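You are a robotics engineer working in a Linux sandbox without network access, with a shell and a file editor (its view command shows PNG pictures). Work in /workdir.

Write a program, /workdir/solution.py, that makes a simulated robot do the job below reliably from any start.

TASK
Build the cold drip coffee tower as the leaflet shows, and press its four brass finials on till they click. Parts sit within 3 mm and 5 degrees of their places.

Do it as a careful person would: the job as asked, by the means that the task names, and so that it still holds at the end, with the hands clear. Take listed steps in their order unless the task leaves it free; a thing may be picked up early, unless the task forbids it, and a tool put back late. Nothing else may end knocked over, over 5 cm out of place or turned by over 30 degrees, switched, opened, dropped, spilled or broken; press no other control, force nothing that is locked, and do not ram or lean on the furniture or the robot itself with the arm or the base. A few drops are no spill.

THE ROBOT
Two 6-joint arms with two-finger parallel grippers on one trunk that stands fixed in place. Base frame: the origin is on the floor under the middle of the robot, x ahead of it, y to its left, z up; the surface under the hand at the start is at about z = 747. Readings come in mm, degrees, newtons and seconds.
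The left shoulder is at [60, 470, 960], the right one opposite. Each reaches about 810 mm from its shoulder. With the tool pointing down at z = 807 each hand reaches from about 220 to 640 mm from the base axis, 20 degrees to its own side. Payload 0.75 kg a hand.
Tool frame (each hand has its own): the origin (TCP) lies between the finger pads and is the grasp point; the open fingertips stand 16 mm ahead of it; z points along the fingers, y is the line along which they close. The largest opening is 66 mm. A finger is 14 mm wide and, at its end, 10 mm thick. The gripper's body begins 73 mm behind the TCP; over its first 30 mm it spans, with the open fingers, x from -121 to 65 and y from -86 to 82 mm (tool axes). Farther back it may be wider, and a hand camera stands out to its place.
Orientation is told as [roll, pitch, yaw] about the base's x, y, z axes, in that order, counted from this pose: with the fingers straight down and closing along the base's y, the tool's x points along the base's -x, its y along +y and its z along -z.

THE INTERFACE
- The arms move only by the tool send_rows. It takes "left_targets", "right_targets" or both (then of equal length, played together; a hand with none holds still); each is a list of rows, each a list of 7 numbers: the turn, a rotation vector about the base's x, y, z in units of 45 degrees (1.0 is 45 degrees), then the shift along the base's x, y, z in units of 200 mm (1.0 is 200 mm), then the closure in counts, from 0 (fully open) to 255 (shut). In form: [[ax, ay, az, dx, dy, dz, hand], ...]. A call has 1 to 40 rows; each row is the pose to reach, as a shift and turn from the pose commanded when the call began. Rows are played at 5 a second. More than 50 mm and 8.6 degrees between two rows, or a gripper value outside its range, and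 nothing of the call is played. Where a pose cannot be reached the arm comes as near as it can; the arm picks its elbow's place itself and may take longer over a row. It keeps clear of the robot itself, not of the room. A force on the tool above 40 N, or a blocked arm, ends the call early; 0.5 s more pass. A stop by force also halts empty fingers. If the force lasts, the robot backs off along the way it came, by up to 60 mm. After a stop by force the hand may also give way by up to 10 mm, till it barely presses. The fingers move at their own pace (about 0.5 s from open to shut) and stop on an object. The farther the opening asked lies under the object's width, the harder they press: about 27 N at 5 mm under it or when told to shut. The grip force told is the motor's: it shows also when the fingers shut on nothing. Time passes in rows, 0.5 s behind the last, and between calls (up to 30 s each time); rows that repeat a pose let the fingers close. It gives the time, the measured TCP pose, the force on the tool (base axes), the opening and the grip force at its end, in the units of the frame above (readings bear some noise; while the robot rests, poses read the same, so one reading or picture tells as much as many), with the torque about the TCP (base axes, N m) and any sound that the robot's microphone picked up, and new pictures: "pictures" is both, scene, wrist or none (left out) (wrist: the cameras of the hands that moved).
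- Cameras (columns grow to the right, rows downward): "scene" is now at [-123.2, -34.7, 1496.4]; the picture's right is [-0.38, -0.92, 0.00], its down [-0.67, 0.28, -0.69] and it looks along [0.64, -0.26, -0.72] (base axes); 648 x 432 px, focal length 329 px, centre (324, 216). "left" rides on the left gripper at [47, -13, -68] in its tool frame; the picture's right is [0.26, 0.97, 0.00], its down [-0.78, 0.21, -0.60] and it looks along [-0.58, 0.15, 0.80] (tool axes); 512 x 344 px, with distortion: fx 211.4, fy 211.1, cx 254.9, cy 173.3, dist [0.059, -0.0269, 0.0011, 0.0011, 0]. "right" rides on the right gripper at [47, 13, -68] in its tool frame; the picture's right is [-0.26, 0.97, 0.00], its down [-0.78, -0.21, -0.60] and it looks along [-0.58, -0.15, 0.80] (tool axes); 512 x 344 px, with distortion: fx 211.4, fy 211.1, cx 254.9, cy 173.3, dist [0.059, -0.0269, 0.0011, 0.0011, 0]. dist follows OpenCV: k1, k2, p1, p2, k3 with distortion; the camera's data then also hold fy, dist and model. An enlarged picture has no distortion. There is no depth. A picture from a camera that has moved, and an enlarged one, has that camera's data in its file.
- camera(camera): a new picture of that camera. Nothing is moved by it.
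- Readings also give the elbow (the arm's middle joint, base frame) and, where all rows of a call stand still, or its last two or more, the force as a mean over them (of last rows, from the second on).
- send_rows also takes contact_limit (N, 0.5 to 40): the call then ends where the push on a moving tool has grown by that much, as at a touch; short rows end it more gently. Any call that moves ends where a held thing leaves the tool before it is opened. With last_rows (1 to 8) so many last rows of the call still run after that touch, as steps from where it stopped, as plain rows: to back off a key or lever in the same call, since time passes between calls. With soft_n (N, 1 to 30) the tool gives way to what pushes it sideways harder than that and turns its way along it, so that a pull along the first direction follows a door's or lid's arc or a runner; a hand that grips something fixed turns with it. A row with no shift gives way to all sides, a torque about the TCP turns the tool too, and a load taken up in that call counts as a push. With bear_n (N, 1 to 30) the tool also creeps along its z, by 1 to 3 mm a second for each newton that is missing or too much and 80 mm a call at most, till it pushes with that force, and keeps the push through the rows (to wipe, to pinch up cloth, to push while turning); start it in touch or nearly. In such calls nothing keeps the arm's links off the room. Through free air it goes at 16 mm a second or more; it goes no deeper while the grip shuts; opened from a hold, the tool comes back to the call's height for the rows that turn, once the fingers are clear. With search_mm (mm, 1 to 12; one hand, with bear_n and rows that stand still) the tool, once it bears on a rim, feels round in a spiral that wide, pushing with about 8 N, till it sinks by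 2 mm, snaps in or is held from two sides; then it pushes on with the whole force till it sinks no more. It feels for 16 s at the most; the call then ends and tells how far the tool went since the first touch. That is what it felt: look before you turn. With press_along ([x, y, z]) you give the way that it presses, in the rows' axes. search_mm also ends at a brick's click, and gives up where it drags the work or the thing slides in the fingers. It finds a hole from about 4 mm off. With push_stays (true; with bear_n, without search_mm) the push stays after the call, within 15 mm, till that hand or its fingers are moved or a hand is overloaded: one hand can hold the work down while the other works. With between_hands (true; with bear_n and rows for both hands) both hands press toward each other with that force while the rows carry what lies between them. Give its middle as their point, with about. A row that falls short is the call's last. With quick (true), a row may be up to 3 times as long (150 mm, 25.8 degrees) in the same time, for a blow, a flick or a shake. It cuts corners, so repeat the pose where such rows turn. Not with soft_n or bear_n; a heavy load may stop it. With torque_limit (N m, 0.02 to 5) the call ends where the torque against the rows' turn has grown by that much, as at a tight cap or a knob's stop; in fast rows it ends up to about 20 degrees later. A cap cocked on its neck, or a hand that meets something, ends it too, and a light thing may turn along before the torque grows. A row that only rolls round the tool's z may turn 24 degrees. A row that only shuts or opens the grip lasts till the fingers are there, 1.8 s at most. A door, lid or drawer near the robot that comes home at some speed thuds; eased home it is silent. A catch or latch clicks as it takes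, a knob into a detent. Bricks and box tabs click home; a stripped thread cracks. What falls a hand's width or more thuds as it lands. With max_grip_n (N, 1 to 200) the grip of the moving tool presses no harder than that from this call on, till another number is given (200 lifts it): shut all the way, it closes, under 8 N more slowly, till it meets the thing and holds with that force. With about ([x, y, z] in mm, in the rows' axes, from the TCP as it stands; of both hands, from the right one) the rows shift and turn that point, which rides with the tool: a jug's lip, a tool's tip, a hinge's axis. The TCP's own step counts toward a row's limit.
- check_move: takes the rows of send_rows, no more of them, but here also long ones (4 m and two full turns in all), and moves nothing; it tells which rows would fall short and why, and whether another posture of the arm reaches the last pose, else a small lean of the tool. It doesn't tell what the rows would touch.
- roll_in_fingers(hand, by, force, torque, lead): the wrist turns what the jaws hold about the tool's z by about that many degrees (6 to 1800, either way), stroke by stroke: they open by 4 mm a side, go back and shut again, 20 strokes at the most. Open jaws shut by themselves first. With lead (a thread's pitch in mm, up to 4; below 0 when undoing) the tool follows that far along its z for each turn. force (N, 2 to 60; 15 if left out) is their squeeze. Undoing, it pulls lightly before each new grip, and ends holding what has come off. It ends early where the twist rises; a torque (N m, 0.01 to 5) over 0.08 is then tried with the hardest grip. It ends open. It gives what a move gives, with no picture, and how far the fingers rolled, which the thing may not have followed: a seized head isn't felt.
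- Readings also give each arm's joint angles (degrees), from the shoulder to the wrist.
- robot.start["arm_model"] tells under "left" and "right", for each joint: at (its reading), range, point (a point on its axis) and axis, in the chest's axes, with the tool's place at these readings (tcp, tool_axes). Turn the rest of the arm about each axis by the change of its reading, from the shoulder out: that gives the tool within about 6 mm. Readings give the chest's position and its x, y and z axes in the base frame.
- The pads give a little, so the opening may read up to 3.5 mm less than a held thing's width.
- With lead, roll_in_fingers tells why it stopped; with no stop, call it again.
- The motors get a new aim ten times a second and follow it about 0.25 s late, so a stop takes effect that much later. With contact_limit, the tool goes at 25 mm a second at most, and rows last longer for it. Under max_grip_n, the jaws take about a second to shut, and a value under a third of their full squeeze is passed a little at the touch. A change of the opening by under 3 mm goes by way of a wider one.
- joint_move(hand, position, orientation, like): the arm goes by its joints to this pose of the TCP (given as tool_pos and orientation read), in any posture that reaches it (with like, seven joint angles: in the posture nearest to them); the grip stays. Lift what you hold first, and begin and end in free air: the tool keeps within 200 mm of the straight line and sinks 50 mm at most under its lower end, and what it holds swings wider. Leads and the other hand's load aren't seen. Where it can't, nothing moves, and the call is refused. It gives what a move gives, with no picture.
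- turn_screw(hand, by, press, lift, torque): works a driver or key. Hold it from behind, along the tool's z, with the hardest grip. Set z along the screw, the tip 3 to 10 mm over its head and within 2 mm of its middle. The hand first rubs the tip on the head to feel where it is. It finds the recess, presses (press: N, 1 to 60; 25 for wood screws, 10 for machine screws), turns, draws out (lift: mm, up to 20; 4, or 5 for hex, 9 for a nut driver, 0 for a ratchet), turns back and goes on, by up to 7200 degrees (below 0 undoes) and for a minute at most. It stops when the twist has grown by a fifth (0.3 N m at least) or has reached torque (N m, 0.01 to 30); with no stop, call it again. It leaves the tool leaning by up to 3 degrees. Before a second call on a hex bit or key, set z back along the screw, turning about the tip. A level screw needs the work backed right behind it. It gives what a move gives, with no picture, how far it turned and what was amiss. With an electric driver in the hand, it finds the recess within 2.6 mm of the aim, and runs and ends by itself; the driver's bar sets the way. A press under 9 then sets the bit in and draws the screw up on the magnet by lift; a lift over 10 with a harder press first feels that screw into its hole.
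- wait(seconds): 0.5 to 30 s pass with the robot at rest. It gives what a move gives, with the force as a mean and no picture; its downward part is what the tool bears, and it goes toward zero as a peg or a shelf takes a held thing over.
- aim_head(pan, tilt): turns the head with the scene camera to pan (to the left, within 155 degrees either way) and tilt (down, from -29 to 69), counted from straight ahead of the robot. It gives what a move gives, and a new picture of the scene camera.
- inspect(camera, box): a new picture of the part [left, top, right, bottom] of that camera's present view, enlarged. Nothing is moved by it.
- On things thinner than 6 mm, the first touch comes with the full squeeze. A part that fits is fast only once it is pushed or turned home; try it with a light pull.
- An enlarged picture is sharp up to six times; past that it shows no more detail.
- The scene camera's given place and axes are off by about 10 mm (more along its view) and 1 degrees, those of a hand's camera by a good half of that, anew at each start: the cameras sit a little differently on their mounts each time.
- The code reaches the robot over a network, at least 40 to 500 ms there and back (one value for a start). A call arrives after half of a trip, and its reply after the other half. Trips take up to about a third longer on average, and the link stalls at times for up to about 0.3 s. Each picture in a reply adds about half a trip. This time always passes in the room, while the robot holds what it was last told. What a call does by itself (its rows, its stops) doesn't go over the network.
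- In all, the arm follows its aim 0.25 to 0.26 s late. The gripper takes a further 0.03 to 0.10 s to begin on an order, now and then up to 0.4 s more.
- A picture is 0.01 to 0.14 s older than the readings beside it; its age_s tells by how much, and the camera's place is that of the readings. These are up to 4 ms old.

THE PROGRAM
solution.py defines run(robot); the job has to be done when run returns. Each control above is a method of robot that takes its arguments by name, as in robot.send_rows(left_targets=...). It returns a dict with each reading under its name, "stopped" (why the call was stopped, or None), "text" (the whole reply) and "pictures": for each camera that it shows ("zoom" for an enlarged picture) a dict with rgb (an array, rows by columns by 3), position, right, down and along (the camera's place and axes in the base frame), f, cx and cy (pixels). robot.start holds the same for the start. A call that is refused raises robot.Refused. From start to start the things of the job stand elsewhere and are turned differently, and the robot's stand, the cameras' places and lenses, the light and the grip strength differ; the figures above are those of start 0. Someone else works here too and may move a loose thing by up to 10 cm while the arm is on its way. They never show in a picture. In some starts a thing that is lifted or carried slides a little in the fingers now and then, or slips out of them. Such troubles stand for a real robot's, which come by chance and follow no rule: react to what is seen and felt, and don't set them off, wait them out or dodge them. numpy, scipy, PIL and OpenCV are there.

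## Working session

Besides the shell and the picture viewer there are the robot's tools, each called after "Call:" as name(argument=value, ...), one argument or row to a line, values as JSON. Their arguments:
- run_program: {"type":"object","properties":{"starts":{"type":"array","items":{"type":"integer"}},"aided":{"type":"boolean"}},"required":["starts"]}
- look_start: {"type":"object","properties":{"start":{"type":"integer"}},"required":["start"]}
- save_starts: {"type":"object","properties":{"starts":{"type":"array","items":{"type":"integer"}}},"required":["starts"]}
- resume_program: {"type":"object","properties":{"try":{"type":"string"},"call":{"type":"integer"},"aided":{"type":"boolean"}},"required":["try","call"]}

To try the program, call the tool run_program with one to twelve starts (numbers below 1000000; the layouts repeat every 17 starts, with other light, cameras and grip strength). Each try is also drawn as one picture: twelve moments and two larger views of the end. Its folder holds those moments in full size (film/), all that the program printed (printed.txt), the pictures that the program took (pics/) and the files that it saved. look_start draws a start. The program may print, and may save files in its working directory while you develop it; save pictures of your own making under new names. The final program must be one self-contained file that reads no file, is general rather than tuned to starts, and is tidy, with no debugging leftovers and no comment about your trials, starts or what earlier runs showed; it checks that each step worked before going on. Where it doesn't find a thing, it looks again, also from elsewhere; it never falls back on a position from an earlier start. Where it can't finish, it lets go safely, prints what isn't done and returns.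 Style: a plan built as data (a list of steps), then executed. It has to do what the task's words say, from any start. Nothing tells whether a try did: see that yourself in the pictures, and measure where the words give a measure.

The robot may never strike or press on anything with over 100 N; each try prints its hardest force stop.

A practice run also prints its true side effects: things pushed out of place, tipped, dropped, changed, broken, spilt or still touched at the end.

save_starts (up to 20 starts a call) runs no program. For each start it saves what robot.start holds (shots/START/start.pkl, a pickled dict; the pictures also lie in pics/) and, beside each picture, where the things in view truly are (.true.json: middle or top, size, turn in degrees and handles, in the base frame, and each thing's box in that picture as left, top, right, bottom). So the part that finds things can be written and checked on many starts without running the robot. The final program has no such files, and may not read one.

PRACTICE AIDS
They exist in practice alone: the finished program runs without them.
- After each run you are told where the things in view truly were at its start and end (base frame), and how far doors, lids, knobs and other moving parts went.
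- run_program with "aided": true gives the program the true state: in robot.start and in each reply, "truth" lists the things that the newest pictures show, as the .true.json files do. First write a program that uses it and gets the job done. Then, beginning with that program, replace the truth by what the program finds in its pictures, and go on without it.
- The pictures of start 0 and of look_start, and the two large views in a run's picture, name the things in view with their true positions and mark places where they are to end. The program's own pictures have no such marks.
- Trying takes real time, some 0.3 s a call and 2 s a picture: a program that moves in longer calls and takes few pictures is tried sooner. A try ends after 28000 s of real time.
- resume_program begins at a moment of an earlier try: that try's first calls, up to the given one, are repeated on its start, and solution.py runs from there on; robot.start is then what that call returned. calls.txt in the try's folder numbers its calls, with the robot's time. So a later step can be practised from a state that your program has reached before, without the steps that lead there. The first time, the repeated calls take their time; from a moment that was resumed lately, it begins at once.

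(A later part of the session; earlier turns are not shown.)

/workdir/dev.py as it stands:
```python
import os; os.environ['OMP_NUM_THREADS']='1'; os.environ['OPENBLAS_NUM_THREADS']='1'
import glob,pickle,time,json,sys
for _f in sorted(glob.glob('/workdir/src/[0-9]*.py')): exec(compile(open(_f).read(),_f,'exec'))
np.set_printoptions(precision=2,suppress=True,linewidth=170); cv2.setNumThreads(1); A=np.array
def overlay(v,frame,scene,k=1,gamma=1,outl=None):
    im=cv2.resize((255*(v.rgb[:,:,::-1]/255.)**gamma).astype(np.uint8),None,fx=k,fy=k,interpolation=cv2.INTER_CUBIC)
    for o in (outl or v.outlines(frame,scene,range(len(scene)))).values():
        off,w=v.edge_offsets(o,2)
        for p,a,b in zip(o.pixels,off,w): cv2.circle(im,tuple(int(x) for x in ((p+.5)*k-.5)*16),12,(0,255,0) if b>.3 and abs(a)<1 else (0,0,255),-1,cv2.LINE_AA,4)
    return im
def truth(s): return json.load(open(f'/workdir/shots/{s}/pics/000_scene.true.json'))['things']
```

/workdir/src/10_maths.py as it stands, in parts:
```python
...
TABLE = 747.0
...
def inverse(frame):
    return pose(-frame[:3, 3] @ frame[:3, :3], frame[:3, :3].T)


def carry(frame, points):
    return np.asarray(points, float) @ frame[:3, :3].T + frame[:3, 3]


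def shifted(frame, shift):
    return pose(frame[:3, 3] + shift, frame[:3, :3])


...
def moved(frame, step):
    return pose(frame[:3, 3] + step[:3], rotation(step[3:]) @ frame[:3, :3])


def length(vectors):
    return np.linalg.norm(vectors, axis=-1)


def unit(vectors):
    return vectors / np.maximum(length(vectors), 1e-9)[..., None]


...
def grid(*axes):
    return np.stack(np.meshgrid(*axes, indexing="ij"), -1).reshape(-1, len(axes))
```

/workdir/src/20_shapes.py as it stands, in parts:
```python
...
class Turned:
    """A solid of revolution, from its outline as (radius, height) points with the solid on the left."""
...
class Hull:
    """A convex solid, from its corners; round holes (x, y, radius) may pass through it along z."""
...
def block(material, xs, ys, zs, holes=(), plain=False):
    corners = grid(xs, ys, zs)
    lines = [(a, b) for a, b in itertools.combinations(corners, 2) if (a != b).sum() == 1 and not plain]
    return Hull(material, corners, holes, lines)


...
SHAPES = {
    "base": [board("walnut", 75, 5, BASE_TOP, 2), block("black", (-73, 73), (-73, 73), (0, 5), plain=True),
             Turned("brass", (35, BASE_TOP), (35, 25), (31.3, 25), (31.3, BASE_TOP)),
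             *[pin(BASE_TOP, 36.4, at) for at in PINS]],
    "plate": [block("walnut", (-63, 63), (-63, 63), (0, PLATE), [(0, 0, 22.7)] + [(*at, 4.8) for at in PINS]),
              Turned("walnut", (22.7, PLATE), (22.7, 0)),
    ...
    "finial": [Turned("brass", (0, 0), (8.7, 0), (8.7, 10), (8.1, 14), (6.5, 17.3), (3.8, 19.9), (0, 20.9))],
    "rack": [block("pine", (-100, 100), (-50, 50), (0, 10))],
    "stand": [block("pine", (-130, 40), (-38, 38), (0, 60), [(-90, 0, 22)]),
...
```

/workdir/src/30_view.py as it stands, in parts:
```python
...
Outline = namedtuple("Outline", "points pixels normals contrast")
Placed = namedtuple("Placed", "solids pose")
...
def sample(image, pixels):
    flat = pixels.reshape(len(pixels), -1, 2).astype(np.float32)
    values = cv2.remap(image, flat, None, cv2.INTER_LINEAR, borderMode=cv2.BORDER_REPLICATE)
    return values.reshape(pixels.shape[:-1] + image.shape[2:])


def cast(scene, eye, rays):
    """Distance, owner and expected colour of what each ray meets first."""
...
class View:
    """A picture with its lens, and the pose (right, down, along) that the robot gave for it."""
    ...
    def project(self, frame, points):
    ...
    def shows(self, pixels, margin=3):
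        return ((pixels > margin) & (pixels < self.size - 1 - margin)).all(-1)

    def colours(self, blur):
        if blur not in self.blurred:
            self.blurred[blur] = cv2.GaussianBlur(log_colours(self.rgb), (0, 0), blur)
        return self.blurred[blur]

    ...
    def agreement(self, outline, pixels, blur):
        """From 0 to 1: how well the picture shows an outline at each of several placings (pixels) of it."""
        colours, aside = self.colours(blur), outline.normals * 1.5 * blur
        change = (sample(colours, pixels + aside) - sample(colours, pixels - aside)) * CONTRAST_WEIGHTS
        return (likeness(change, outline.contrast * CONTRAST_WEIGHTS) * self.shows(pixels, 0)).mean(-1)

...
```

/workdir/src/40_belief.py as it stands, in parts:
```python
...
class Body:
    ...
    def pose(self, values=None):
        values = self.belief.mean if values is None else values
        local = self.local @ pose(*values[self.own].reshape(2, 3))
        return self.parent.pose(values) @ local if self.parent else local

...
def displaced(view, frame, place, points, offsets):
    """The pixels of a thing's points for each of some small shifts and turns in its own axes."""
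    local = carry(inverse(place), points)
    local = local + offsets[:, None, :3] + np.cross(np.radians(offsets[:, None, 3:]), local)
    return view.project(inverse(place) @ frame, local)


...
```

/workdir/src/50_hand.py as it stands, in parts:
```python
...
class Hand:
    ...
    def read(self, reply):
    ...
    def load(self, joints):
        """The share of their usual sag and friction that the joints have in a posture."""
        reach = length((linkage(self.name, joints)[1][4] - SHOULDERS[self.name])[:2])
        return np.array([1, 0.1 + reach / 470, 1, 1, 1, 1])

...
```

View /workdir/pics/a.png

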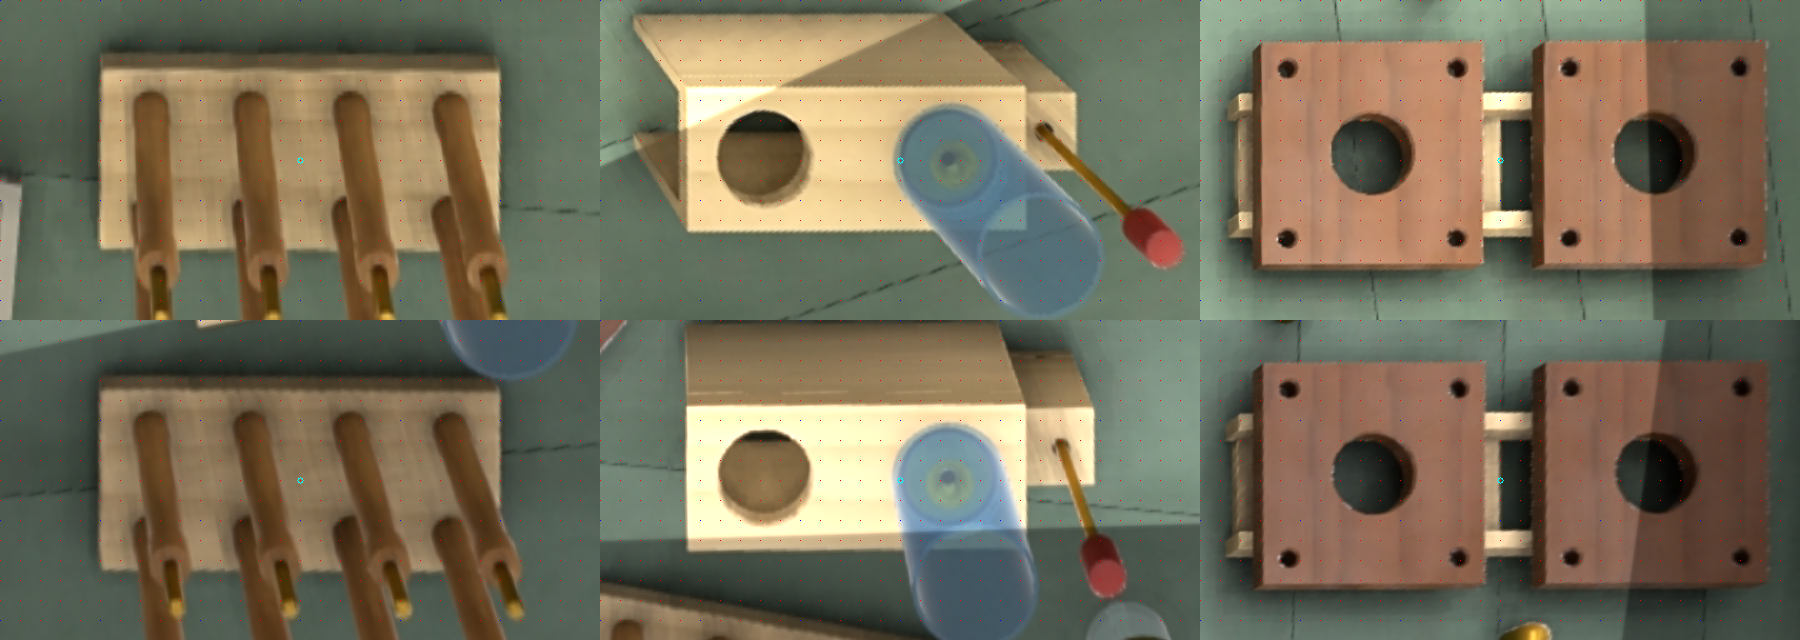

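```bash
cd /workdir; python3 - <<'E'
s=open('src/20_shapes.py').read()
a=s.index('    "rack": [')
s=s[:a]+'''    "rack": [block("pine", (-100, 100), (-45, 45), (0, 10))],
    "stand": [block("pine", (-131, 38), (-36, 36), (0, 60), [(-92, 0, 23)]),
              Turned("beech", (23, 60), (23, 0), at=(-92, 0)), block("pine", (38, 80), (-18, 18), (0, 39))],
    "rails": [block("pine", (low, low + 10), (-155, 155), (0, 14), plain=True) for low in (-40, 30)],
    "leaflet": [Hull("white", [(x, y, z) for x in (-205, 205) for y, z in ((0, 0), (135, 265), (150, 0))],
                     lines=[((-205, 0, 0), (205, 0, 0)), ((-205, 0, 0), (-205, 90, 177)), ((205, 0, 0), (205, 90, 177))])],
}

# Things that are laid out together, each with its place in the group.
GROUPS = {
    "rails": [("rails", (0, 0, 0)), ("plate", (0, -80, 14)), ("plate", (0, 80, 14))],
    "rack": [("rack", (0, 0, 0))] + [(kind, (x, y, 10)) for kind, y in (("long pillar", 26), ("short pillar", -26))
                                     for x in (-75, -25, 25, 75)],
    "stand": [("stand", (0, 0, 0)), ("jar", (0, 0, 26)), ("needle", (62, 0, 5))],
}


'''
open('src/20_shapes.py','w').write(s)
E
cat > src/45_find.py <<'E'
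# ---------------------------------------------------------------- finding things

TABLE_HUE = np.array([-0.14, 0.10])
Find = namedtuple("Find", "merit pose")


def members(kind, place):
    return [(name, place @ pose(at)) for name, at in GROUPS.get(kind, [(kind, (0, 0, 0))])]


def scan(view, frame, scene, kind, place, offsets, blur):
    """How well a picture shows a thing or group at each offset from a place."""
    group = [Placed(SHAPES[name], at) for name, at in members(kind, place)]
    outlines = view.outlines(frame, scene + group, range(len(scene), len(scene) + len(group)), 3 + 2 * blur)
    if not outlines:
        return np.zeros(len(offsets))
    outline = Outline(*(np.concatenate(values) for values in zip(*outlines.values())))
    outline = Outline(*(values[::1 + int(len(values) * blur / 250)] for values in outline))
    return view.agreement(outline, displaced(view, frame, place, outline.points, offsets), blur)


def hue_fit(view, frame, scene, kind, place, random):
    """How well the colours inside a thing's outline suit it, and the share of it that shows."""
    group = [Placed(SHAPES[name], at) for name, at in members(kind, place)]
    corners = np.vstack([carry(inverse(place) @ at, solid.corners) for solids, at in group for solid in solids])
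    points = carry(place, random.uniform(corners.min(0), corners.max(0), (300, 3)))
    rays, pixels = unit(points - frame[:3, 3]), view.project(frame, points)
    _, owner, colour = cast(scene + group, frame[:3, 3], rays)
    shown = (owner >= len(scene)) & view.shows(pixels)
    if not shown.any():
        return 0.0, 0.0
    misfit = length(sample(view.colours(1), pixels[shown])[:, 1:] - TABLE_HUE - colour[shown, 1:])
    allowed = 0.06 + 0.25 * length(colour[shown, 1:])
    return np.exp(-0.5 * (misfit / allowed) ** 2).mean(), shown.sum() / (cast(group, frame[:3, 3], rays)[1] >= 0).sum()


def search(view, frame, scene, kind, area, turns, random, height=TABLE, count=8):
    """The best places for a thing within an area (x from, x to, y from, y to) and among some turns."""
    distance = length(frame[:3, 3] - (np.mean(area[:2]), np.mean(area[2:]), height))
    size = max(length(solid.corners[:, :2]).max() for solid in SHAPES[kind])
    blur = int(np.clip(2 ** np.round(np.log2(size * view.focal[0] / distance / 15)), 2, 8))
    step, cell = 1.5 * blur * distance / view.focal[0], distance / 7
    offsets = grid(*[np.arange(-cell / 2, cell / 2, step)] * 2, *[[0]] * 4)
    finds = []
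    for x, y in grid(*(np.arange(low + cell / 2, high + cell / 2, cell) for low, high in (area[:2], area[2:]))):
        for turn in turns:
            place = pose((x, y, height), turn)
            local = np.hstack([offsets[:, :3] @ place[:3, :3], offsets[:, 3:]])
            merits = scan(view, frame, [], kind, place, local, blur)
            for _ in range(2):
                best = merits.argmax()
                finds.append(Find(merits[best], shifted(place, offsets[best, :3])))
                merits[length(offsets - offsets[best]) < size] = -1
    results = []
    for _, place in distinct(finds, size)[:count]:
        for level in (blur, blur / 2, 1):
            span = np.linspace(-1, 1, 7) * step * level / blur
            near = grid(span, span, [0], [0], [0], 1.5 * np.degrees(span / size) if len(turns) > 1 else [0])
            merits = scan(view, frame, scene, kind, place, np.hstack([near[:, :3] @ place[:3, :3],
                                                                      near[:, 3:] @ place[:3, :3]]), max(level, 1))
            place = moved(place, near[merits.argmax()])
        fit, shown = hue_fit(view, frame, scene, kind, place, random)
        results.append(Find(merits.max() * np.sqrt(fit * min(1, 1.5 * shown)), place))
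    return distinct(results, size)


def distinct(finds, gap):
    kept = []
    for find in sorted(finds, key=lambda find: -find.merit)[:200]:
        if all(length(find.pose[:3, 3] - other.pose[:3, 3]) > gap for other in kept):
            kept.append(find)
    return kept


def stitched(overview, tiles, boxes):
    """One picture from four enlarged quarters, each brought to the brightness of the overview."""
    parts = [tile["rgb"] * np.float32(overview["rgb"][top:bottom, left:right].mean() / tile["rgb"].mean())
             for tile, (left, top, right, bottom) in zip(tiles, boxes)]
    return {**tiles[0], "rgb": np.vstack([np.hstack(parts[:2]), np.hstack(parts[2:])])}


E
cat >> /tmp/lib.py <<'E'
def mosaic(s):
    L=pickle.load(open(glob.glob(f'/workdir/runs/01[1-2]_start{s}/log.pkl')[0],'rb')); I=[x for x in L if x[0]=='inspect']
    return stitched([x for x in L if x[0]=='aim_head'][0][2]['pictures']['scene'],[x[2]['pictures']['zoom'] for x in I],[x[1]['box'] for x in I]),L
E
cat > /tmp/a.py <<'E'
exec(open('/tmp/lib.py').read())
ims=[]
for s in [int(a) for a in sys.argv[1:]]:
    d,L=mosaic(s); v=View('scene',d); fr=v.given; sc=[]; AR=(230,800,-660,520); o=[]; t0=time.time()
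    tz=lambda a,b,st:[Z*t for t in range(a,b,st)]
    for kind,turns,n in (('base',tz(0,90,10),1),('rails',tz(-125,-54,7),1),('rack',tz(-125,-54,7),1),('stand',tz(-125,-54,7),1),('leaflet',tz(-120,-59,5),1),('carafe',[0*Z],1),('chamber',[0*Z],1),('lid',[0*Z],1),('filter',[0*Z],1),('finial',[0*Z],4)):
        t1=time.time(); F=search(v,fr,sc,kind,AR,turns,rg,count=6+3*n)
        o.append(f"{kind} {' '.join('%.2f'%f.merit for f in F[:n])}|{F[n].merit if len(F)>n else 0:.2f} ({time.time()-t1:.0f}s)")
        for f in F[:n]: sc+=[Placed(SHAPES[k],p) for k,p in members(kind,f.pose)]
    print(s,'; '.join(o)); ims.append(cv2.resize(overlay(v,fr,sc)[130:760],None,fx=.5,fy=.5,interpolation=cv2.INTER_AREA))
cv2.imwrite(f'pics/a{sys.argv[1]}.png',np.vstack(ims))
E
(python3 /tmp/a.py 17 19 20 22 > /tmp/o0 2>&1 &  python3 /tmp/a.py 23 24 25 26 > /tmp/o1 2>&1; wait); cat /tmp/o0 /tmp/o1
```

```text
17 base 0.70|0.05 (10s); rails 0.59|0.09 (6s); rack 0.71|0.02 (10s); stand 0.71|0.04 (4s); leaflet 0.44|0.23 (2s); carafe 0.82|0.21 (5s); chamber 0.78|0.14 (2s); lid 0.75|0.23 (2s); filter 0.93|0.41 (1s); finial 0.79 0.79 0.79 0.59|0.17 (1s)
19 base 0.66|0.06 (3s); rails 0.57|0.07 (5s); rack 0.27|0.06 (8s); stand 0.79|0.06 (3s); leaflet 0.73|0.20 (1s); carafe 0.81|0.06 (3s); chamber 0.73|0.11 (2s); lid 0.76|0.18 (2s); filter 0.95|0.21 (2s); finial 0.78 0.71 0.70 0.70|0.58 (1s)
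20 base 0.77|0.07 (4s); rails 0.63|0.11 (5s); rack 0.86|0.05 (8s); stand 0.75|0.11 (3s); leaflet 0.35|0.28 (1s); carafe 0.12|0.10 (2s); chamber 0.78|0.10 (2s); lid 0.79|0.31 (2s); filter 0.93|0.34 (1s); finial 0.74 0.72 0.72 0.69|0.24 (2s)
22 base 0.78|0.06 (3s); rails 0.62|0.07 (5s); rack 0.81|0.09 (8s); stand 0.83|0.05 (3s); leaflet 0.34|0.27 (1s); carafe 0.90|0.28 (2s); chamber 0.77|0.11 (1s); lid 0.78|0.21 (2s); filter 0.95|0.29 (1s); finial 0.80 0.79 0.79 0.73|0.58 (1s)
23 base 0.76|0.09 (9s); rails 0.22|0.15 (5s); rack 0.60|0.07 (9s); stand 0.57|0.05 (4s); leaflet 0.34|0.31 (1s); carafe 0.88|0.27 (5s); chamber 0.78|0.16 (2s); lid 0.32|0.27 (2s); filter 0.36|0.33 (1s); finial 0.78 0.75 0.75 0.74|0.45 (1s)
24 base 0.83|0.10 (3s); rails 0.48|0.09 (6s); rack 0.67|0.11 (10s); stand 0.75|0.06 (3s); leaflet 0.35|0.26 (2s); carafe 0.90|0.26 (3s); chamber 0.80|0.16 (2s); lid 0.80|0.25 (2s); filter 0.97|0.38 (2s); finial 0.81 0.75 0.74 0.74|0.57 (1s)
25 base 0.68|0.05 (3s); rails 0.48|0.08 (4s); rack 0.73|0.10 (9s); stand 0.76|0.04 (3s); leaflet 0.43|0.33 (1s); carafe 0.92|0.21 (2s); chamber 0.79|0.16 (2s); lid 0.22|0.21 (2s); filter 0.96|0.35 (1s); finial 0.80 0.79 0.73 0.11|0.11 (1s)
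26 base 0.56|0.06 (3s); rails 0.50|0.08 (4s); rack 0.59|0.03 (7s); stand 0.60|0.04 (3s); leaflet 0.66|0.35 (1s); carafe 0.80|0.17 (2s); chamber 0.77|0.11 (1s); lid 0.72|0.20 (2s); filter 0.96|0.28 (1s); finial 0.76 0.76 0.76 0.73|0.58 (1s)
```

```bash
cd /workdir; ls; ls src exp runs; wc -l src/*.py; cat dev.py; cat /tmp/lib.py; cat /tmp/a.py
```

```text
dev.py
exp
mont.py
pics
runs
shots
solution.py
src
start0
exp:
base.py
e1.py
e2.py
e3.py
e4.py
e5.py
e6.py
e7.py
e8.py
kin.py
vis.py

runs:
002_start0
003_start0
004_start0
005_start0
006_start0
007_start0
008_start0
008_start1
008_start4
009_start0
010_start0
011_start17
011_start19
011_start20
011_start22
011_start23
011_start24
011_start25
011_start26

src:
10_maths.py
20_shapes.py
30_view.py
35_arm.py
40_belief.py
45_find.py
50_hand.py
   76 src/10_maths.py
  175 src/20_shapes.py
  134 src/30_view.py
   51 src/35_arm.py
  127 src/40_belief.py
   81 src/45_find.py
  124 src/50_hand.py
  768 total
import os; os.environ['OMP_NUM_THREADS']='1'; os.environ['OPENBLAS_NUM_THREADS']='1'
import glob,pickle,time,json,sys
for _f in sorted(glob.glob('/workdir/src/[0-9]*.py')): exec(compile(open(_f).read(),_f,'exec'))
np.set_printoptions(precision=2,suppress=True,linewidth=170); cv2.setNumThreads(1); A=np.array
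def overlay(v,frame,scene,k=1,gamma=1,outl=None):
    im=cv2.resize((255*(v.rgb[:,:,::-1]/255.)**gamma).astype(np.uint8),None,fx=k,fy=k,interpolation=cv2.INTER_CUBIC)
    for o in (outl or v.outlines(frame,scene,range(len(scene)))).values():
        off,w=v.edge_offsets(o,2)
        for p,a,b in zip(o.pixels,off,w): cv2.circle(im,tuple(int(x) for x in ((p+.5)*k-.5)*16),12,(0,255,0) if b>.3 and abs(a)<1 else (0,0,255),-1,cv2.LINE_AA,4)
    return im
def truth(s): return json.load(open(f'/workdir/shots/{s}/pics/000_scene.true.json'))['things']
exec(open('/workdir/dev.py').read())
KN={'tower base':'base','square wooden plate':'plate','small glass carafe':'carafe','coffee chamber':'chamber','white filter':'filter','blue water jar':'jar','wooden jar lid':'lid'}
rg=np.random.default_rng(0)
def mk(bel,s,sg=1.0):
    T=[]
    for t in truth(s):
        k=KN.get(t['name'],t['name']); T.append(Thing(bel,k,pose([*t['centre'][:2],t['foot_top_z'][0]],[0,0,t['yaw']]),[sg,sg,.1,.05,.05,sg]))
    P=[t for t in T if 'pillar' in t.kind]
    T.append(Thing(bel,'rack',pose([*np.mean([p.local[:2,3] for p in P],0),747],P[0].local[:3,:3]),[.1]*6))
    j=[t for t in T if t.kind=='jar'][0]; T.append(Thing(bel,'stand',shifted(j.local,[0,0,-26]),[.1]*6))
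    T.append(Thing(bel,'needle',j.local@pose([62,0,-21]),[1,1,.1,1,1,1]))
    return T
def observe(bel,v,cam,T,which=None,thr=.35,verb=False,extra=[]):
    out={}
    for i in (which if which is not None else range(len(T))):
        t=T[i]; fr=cam.pose()
        if not v.shows(v.project(fr,t.pose()[:3,3]+[0,0,20]),-60): continue
        sc=[Placed(q.solids,q.pose()) for q in T]+extra
        H=bel.slopes(t,cam); d=length(t.pose()[:3,3]-fr[:3,3])/v.focal[0]; S=H@bel.covariance@H.T+np.diag(np.square([np.hypot(.1,.15*d)]*3+[.1]*3))
        m=match(v,fr,sc,i,S,rg)
        if m is None: continue
        out[i]=m[0]
        if m[0]>thr: bel.learn(H,S,m[1],m[2])
    if verb: print(' '.join(f'{T[i].kind[:4]}{q:.2f}' for i,q in out.items()))
    return out
R0=np.diag([-1.,1,-1])
def tool(r,h): return pose(r[h+'_tool_pos'],Rotation.from_euler('xyz',r[h+'_orientation'],degrees=True).as_matrix()@R0)
def joints(r,h): return A(r[h+'_joint angles'])[[0,1,3,4,5,6]]*({'left':A([-1,1,1,-1,1,-1.]),'right':1}[h])
def mosaic(s):
    L=pickle.load(open(glob.glob(f'/workdir/runs/01[1-2]_start{s}/log.pkl')[0],'rb')); Zs=[r['pictures']['zoom'] for n,k,r in L if n=='inspect']
    d=dict(Zs[0]); d['rgb']=np.vstack([np.hstack([Zs[0]['rgb'],Zs[1]['rgb']]),np.hstack([Zs[2]['rgb'],Zs[3]['rgb']])]); return d,L
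SS=[17,19,20,22,23,24,25,26]
def mosaic(s):
    L=pickle.load(open(glob.glob(f'/workdir/runs/01[1-2]_start{s}/log.pkl')[0],'rb')); I=[x for x in L if x[0]=='inspect']
    return stitched([x for x in L if x[0]=='aim_head'][0][2]['pictures']['scene'],[x[2]['pictures']['zoom'] for x in I],[x[1]['box'] for x in I]),L
exec(open('/tmp/lib.py').read())
ims=[]
for s in [int(a) for a in sys.argv[1:]]:
    d,L=mosaic(s); v=View('scene',d); fr=v.given; sc=[]; AR=(230,800,-660,520); o=[]; t0=time.time()
    tz=lambda a,b,st:[Z*t for t in range(a,b,st)]
    for kind,turns,n in (('base',tz(0,90,10),1),('rails',tz(-125,-54,7),1),('rack',tz(-125,-54,7),1),('stand',tz(-125,-54,7),1),('leaflet',tz(-120,-59,5),1),('carafe',[0*Z],1),('chamber',[0*Z],1),('lid',[0*Z],1),('filter',[0*Z],1),('finial',[0*Z],4)):
        t1=time.time(); F=search(v,fr,sc,kind,AR,turns,rg,count=6+3*n)
        o.append(f"{kind} {' '.join('%.2f'%f.merit for f in F[:n])}|{F[n].merit if len(F)>n else 0:.2f} ({time.time()-t1:.0f}s)")
        for f in F[:n]: sc+=[Placed(SHAPES[k],p) for k,p in members(kind,f.pose)]
    print(s,'; '.join(o)); ims.append(cv2.resize(overlay(v,fr,sc)[130:760],None,fx=.5,fy=.5,interpolation=cv2.INTER_AREA))
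cv2.imwrite(f'pics/a{sys.argv[1]}.png',np.vstack(ims))
```

```bash
cd /workdir; cat src/10_maths.py src/20_shapes.py
```

```text
"""Builds the cold drip coffee tower with two soft arms, guided by the head and hand cameras.

Lengths are in mm and angles in degrees. Poses are 4 x 4 matrices.
"""
import itertools
from collections import namedtuple

import cv2
import numpy as np
from scipy.spatial import ConvexHull
from scipy.spatial.transform import Rotation

TABLE = 747.0
HANDS = ("left", "right")
X, Y, Z = np.eye(3)


# ---------------------------------------------------------------- poses

def rotation(vector):
    return cv2.Rodrigues(np.radians(np.asarray(vector, float)))[0]


def turn_of(matrix):
    return np.degrees(Rotation.from_matrix(matrix[:3, :3]).as_rotvec())


def pose(position=(0, 0, 0), turn=(0, 0, 0)):
    """The pose at a position, turned by a rotation vector or a matrix."""
    result = np.eye(4)
    result[:3, :3] = turn if np.ndim(turn) == 2 else rotation(turn)
    result[:3, 3] = position
    return result


def inverse(frame):
    return pose(-frame[:3, 3] @ frame[:3, :3], frame[:3, :3].T)


def carry(frame, points):
    return np.asarray(points, float) @ frame[:3, :3].T + frame[:3, 3]


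def shifted(frame, shift):
    return pose(frame[:3, 3] + shift, frame[:3, :3])


def difference(goal, frame):
    """Shift and rotation vector, in outer axes, that take a frame to a goal."""
    return np.r_[goal[:3, 3] - frame[:3, 3], turn_of(goal[:3, :3] @ frame[:3, :3].T)]


def moved(frame, step):
    return pose(frame[:3, 3] + step[:3], rotation(step[3:]) @ frame[:3, :3])


def length(vectors):
    return np.linalg.norm(vectors, axis=-1)


def unit(vectors):
    return vectors / np.maximum(length(vectors), 1e-9)[..., None]


def bearing(vector):
    return np.degrees(np.arctan2(vector[1], vector[0]))


def lean_of(frame):
    return np.degrees(np.arccos(np.clip(frame[2, 2], -1, 1)))


def grid(*axes):
    return np.stack(np.meshgrid(*axes, indexing="ij"), -1).reshape(-1, len(axes))


# ---------------------------------------------------------------- shapes

# The colour of each material, facing up and facing sideways, counted from the table's colour:
# brightness, red over green and green over blue, all logarithmic.
COLOURS = {
    "unknown": [(0.1, 0.12, -0.03), (0.1, 0.12, -0.03)],
    "table": [(0.0, 0.0, 0.0), (0.0, 0.0, 0.0)],
    "walnut": [(-0.08, 0.41, 0.07), (-0.75, 0.36, 0.12)],
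    "beech": [(0.10, 0.38, 0.23), (-0.26, 0.43, 0.33)],
    "pine": [(0.45, 0.25, 0.13), (0.0, 0.25, 0.14)],
    "brass": [(0.19, 0.34, 0.58), (-0.40, 0.41, 0.65)],
    "glass": [(0.30, 0.06, -0.05), (0.32, 0.05, -0.06)],
    "band": [(-0.45, -0.33, 0.19), (-0.47, -0.33, 0.19)],
    "blue": [(0.10, -0.05, -0.17), (0.15, -0.05, -0.16)],
    "white": [(0.66, 0.16, -0.04), (0.30, 0.15, -0.03)],
    "red": [(-0.15, 0.82, -0.04), (-0.75, 0.90, 0.07)],
    "black": [(-0.75, 0.15, -0.06), (-0.90, 0.15, -0.06)],
}
MATERIALS = list(COLOURS)
PALETTE = np.array(list(COLOURS.values()))


class Turned:
    """A solid of revolution, from its outline as (radius, height) points with the solid on the left."""

    def __init__(self, material, *outline, at=(0, 0)):
        self.material = MATERIALS.index(material)
        self.at = np.array([*at, 0.0])
        self.outline = np.array(outline, float)
        self.r, self.z = self.outline[:-1].T
        self.dr, dz = np.diff(self.outline, axis=0).T
        self.dz = np.where(dz == 0, 0.01, dz)
        self.facing = -self.dr / np.hypot(self.dr, self.dz)
        self.radius, self.top = self.outline.max(0)
        self.bottom = self.outline[:, 1].min()
        self.corners = self.at + grid((-self.radius, self.radius), (-self.radius, self.radius), (self.bottom, self.top))

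    def hit(self, eye, rays):
        """How far each ray goes to the surface, and how much the surface faces up there."""
        eye = eye - self.at
        slope = self.dr / self.dz
        radius = self.r + slope * (eye[2] - self.z)
        growth = slope * rays[:, 2:]
        a = (rays[:, :2] ** 2).sum(1)[:, None] - growth ** 2
        b = (rays[:, :2] @ eye[:2])[:, None] - radius * growth
        square = b * b - a * (eye[:2] @ eye[:2] - radius ** 2)
        root = np.sqrt(np.maximum(square, 0))
        reach = (np.stack([-root, root]) - b) / np.where(a == 0, 1e-9, a)
        share = (eye[2] + reach * rays[:, 2:] - self.z) / self.dz
        reach = np.where((square > 0) & (share >= 0) & (share <= 1) & (reach > 0), reach, np.inf).min(0)
        return reach.min(1), self.facing[reach.argmin(1)]

    def edges(self, eye, step):
        """Points and directions along the rims, and along the outline as seen from the eye."""
        eye = eye - self.at
        facing = np.arctan2(eye[1], eye[0])
        for radius, height in self.outline[self.outline[:, 0] > 0]:
            angle = facing + np.linspace(0, 2 * np.pi, int(np.clip(6.3 * radius / step, 8, 48)), endpoint=False)
            out = np.stack([np.cos(angle), np.sin(angle), 0 * angle], 1)
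            yield self.at + radius * out + height * Z, np.cross(Z, out)
        for r, z, dr, dz in zip(self.r, self.z, self.dr, self.dz):
            cosine = (r + dr / dz * (eye[2] - z)) / (length(eye[:2]) + 1e-9)
            if abs(cosine) < 1 and dz > 0.4 * step:
                for angle in facing + np.arccos(cosine) * np.array([1, -1]):
                    out = np.array([np.cos(angle), np.sin(angle), 0])
                    yield line(self.at + r * out + z * Z, self.at + (r + dr) * out + (z + dz) * Z, step)


class Hull:
    """A convex solid, from its corners; round holes (x, y, radius) may pass through it along z."""

    def __init__(self, material, corners, holes=(), lines=()):
        self.material = MATERIALS.index(material)
        self.corners = np.array(corners, float)
        self.planes = np.unique(ConvexHull(self.corners).equations.round(6), axis=0)
        self.holes = holes
        self.lines = np.array(lines, float)

    def hit(self, eye, rays):
        rate = rays @ self.planes[:, :3].T
        reach = -(self.planes[:, :3] @ eye + self.planes[:, 3]) / np.where(rate == 0, 1e-9, rate)
        entries = np.where(rate < 0, reach, -np.inf)
        entry = np.maximum(entries.max(1), 0)
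        solid = (entry > 0) & (entry < np.where(rate >= 0, reach, np.inf).min(1))
        for x, y, radius in self.holes:
            solid &= length(eye[:2] + entry[:, None] * rays[:, :2] - (x, y)) > radius
        return np.where(solid, entry, np.inf), self.planes[entries.argmax(1), 2]

    def edges(self, eye, step):
        return [line(start, end, step) for start, end in self.lines]


def line(start, end, step):
    count = int(np.clip(length(end - start) / step, 1, 20))
    share = (np.arange(count) + 0.7) / (count + 0.4)
    return start + share[:, None] * (end - start), np.tile(unit(end - start), (count, 1))


def block(material, xs, ys, zs, holes=(), plain=False):
    corners = grid(xs, ys, zs)
    lines = [(a, b) for a, b in itertools.combinations(corners, 2) if (a != b).sum() == 1 and not plain]
    return Hull(material, corners, holes, lines)


def board(material, half, bottom, top, bevel, holes=()):
    """A square board with a bevel round its top."""
    rings = [np.array([(x, y, z) for x, y in ((r, r), (-r, r), (-r, -r), (r, -r))])
             for r, z in ((half, bottom), (half, top - bevel), (half - bevel, top))]
    lines = [pair for ring in rings[:2] for pair in zip(ring, np.roll(ring, 1, 0))] + list(zip(*rings[:2]))
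    return Hull(material, np.vstack(rings), holes, lines)


def fingers(opening):
    """Both fingers in the tool's frame; their sharpest edges are drawn."""
    solids = []
    for side in (-1, 1):
        tip_1, tip_2, tip_3, tip_4, low_1, low_2, bend_1, bend_2, *rear = (np.array([
            (8.6, 0.1, 16), (-1.4, 0.1, 16), (8.6, 1.2, 16), (-1.4, 1.2, 16), (-23, 6, -45), (-23, 20, -45),
            (16.8, 4.1, -25), (16.8, 19.5, -25), (30, 6, -48), (30, 22, -48), (-25, 8, -73), (-25, 22, -73),
            (30, 8, -73), (30, 22, -73)]) + Y * opening / 2) * (1, side, 1)
        solids += [Hull("black", [tip_1, tip_2, tip_3, tip_4, low_1, low_2, bend_1, bend_2],
                        lines=[(tip_1, tip_2), (tip_2, low_1), (tip_3, bend_2), (tip_1, bend_1)]),
                   Hull("black", [low_1, low_2, bend_1, bend_2, *rear])]
    return solids


def pin(bottom, top, at=(0, 0)):
    return Turned("brass", (3.6, bottom), (3.6, top - 0.8), (2.9, top), (0, top), at=at)


def pillar(height, top):
    return [Turned("beech", (0, 0), (8.5, 0), (8.5, height - 8), (9.5, height - 8), (9.5, height), (0, height)),
            pin(height, top)]


PINS = [(48, 48), (-48, 48), (-48, -48), (48, -48)]
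BASE_TOP, LONG, SHORT, PLATE = 21.3, 106.7, 66.6, 10.0
SHAPES = {
    "base": [board("walnut", 75, 5, BASE_TOP, 2), block("black", (-73, 73), (-73, 73), (0, 5), plain=True),
             Turned("brass", (35, BASE_TOP), (35, 25), (31.3, 25), (31.3, BASE_TOP)),
             *[pin(BASE_TOP, 36.4, at) for at in PINS]],
    "plate": [block("walnut", (-63, 63), (-63, 63), (0, PLATE), [(0, 0, 22.7)] + [(*at, 4.8) for at in PINS]),
              Turned("walnut", (22.7, PLATE), (22.7, 0)),
              *[Turned("black", (4.8, PLATE), (4.8, 0), at=at) for at in PINS]],
    "long pillar": pillar(LONG, 132),
    "short pillar": pillar(SHORT, 85),
    "carafe": [Turned("glass", (0, 0), (29, 0), (29, 33)), Turned("band", (29.2, 33), (29.2, 42.3)),
               Turned("glass", (29, 42.3), (29, 48), (22, 56), (22, 65), (0, 65))],
    "chamber": [Turned("glass", (0, 0), (5, 0), (5, 12), (22, 18.8), (22, 44.5)),
                Turned("brass", (22, 44.5), (28, 44.5), (28, 55.9), (22, 55.9)),
                Turned("glass", (22, 55.9), (22, 74), (0, 74))],
    "filter": [Turned("white", (0, 0), (18, 0), (18, 4.7), (2.4, 4.7), (2.4, 33.3), (6.3, 33.3), (6.3, 47), (0, 47))],
    "jar": [Turned("blue", (0, 34), (29, 34), (29, 92), (0, 92))],
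    "lid": [Turned("walnut", (0, 0), (25, 0), (25, 7), (29, 7), (29, 13), (11, 13), (11, 26), (5, 26)),
            Turned("black", (5, 26), (3.5, 24), (3.5, 0))],
    "needle": [Turned("brass", (0, 0), (2.5, 0), (2.5, 94.5)),
               Turned("red", (0, 94.5), (8.5, 94.5), (8.5, 107.6), (0, 107.6))],
    "finial": [Turned("brass", (0, 0), (8.7, 0), (8.7, 10), (8.1, 14), (6.5, 17.3), (3.8, 19.9), (0, 20.9))],
    "rack": [block("pine", (-100, 100), (-45, 45), (0, 10))],
    "stand": [block("pine", (-131, 38), (-36, 36), (0, 60), [(-92, 0, 23)]),
              Turned("beech", (23, 60), (23, 0), at=(-92, 0)), block("pine", (38, 80), (-18, 18), (0, 39))],
    "rails": [block("pine", (low, low + 10), (-155, 155), (0, 14), plain=True) for low in (-40, 30)],
    "leaflet": [Hull("white", [(x, y, z) for x in (-205, 205) for y, z in ((0, 0), (135, 265), (150, 0))],
                     lines=[((-205, 0, 0), (205, 0, 0)), ((-205, 0, 0), (-205, 90, 177)), ((205, 0, 0), (205, 90, 177))])],
}

# Things that are laid out together, each with its place in the group.
GROUPS = {
    "rails": [("rails", (0, 0, 0)), ("plate", (0, -80, 14)), ("plate", (0, 80, 14))],
    "rack": [("rack", (0, 0, 0))] + [(kind, (x, y, 10)) for kind, y in (("long pillar", 26), ("short pillar", -26))
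                                     for x in (-75, -25, 25, 75)],
    "stand": [("stand", (0, 0, 0)), ("jar", (0, 0, 26)), ("needle", (62, 0, 5))],
}
```

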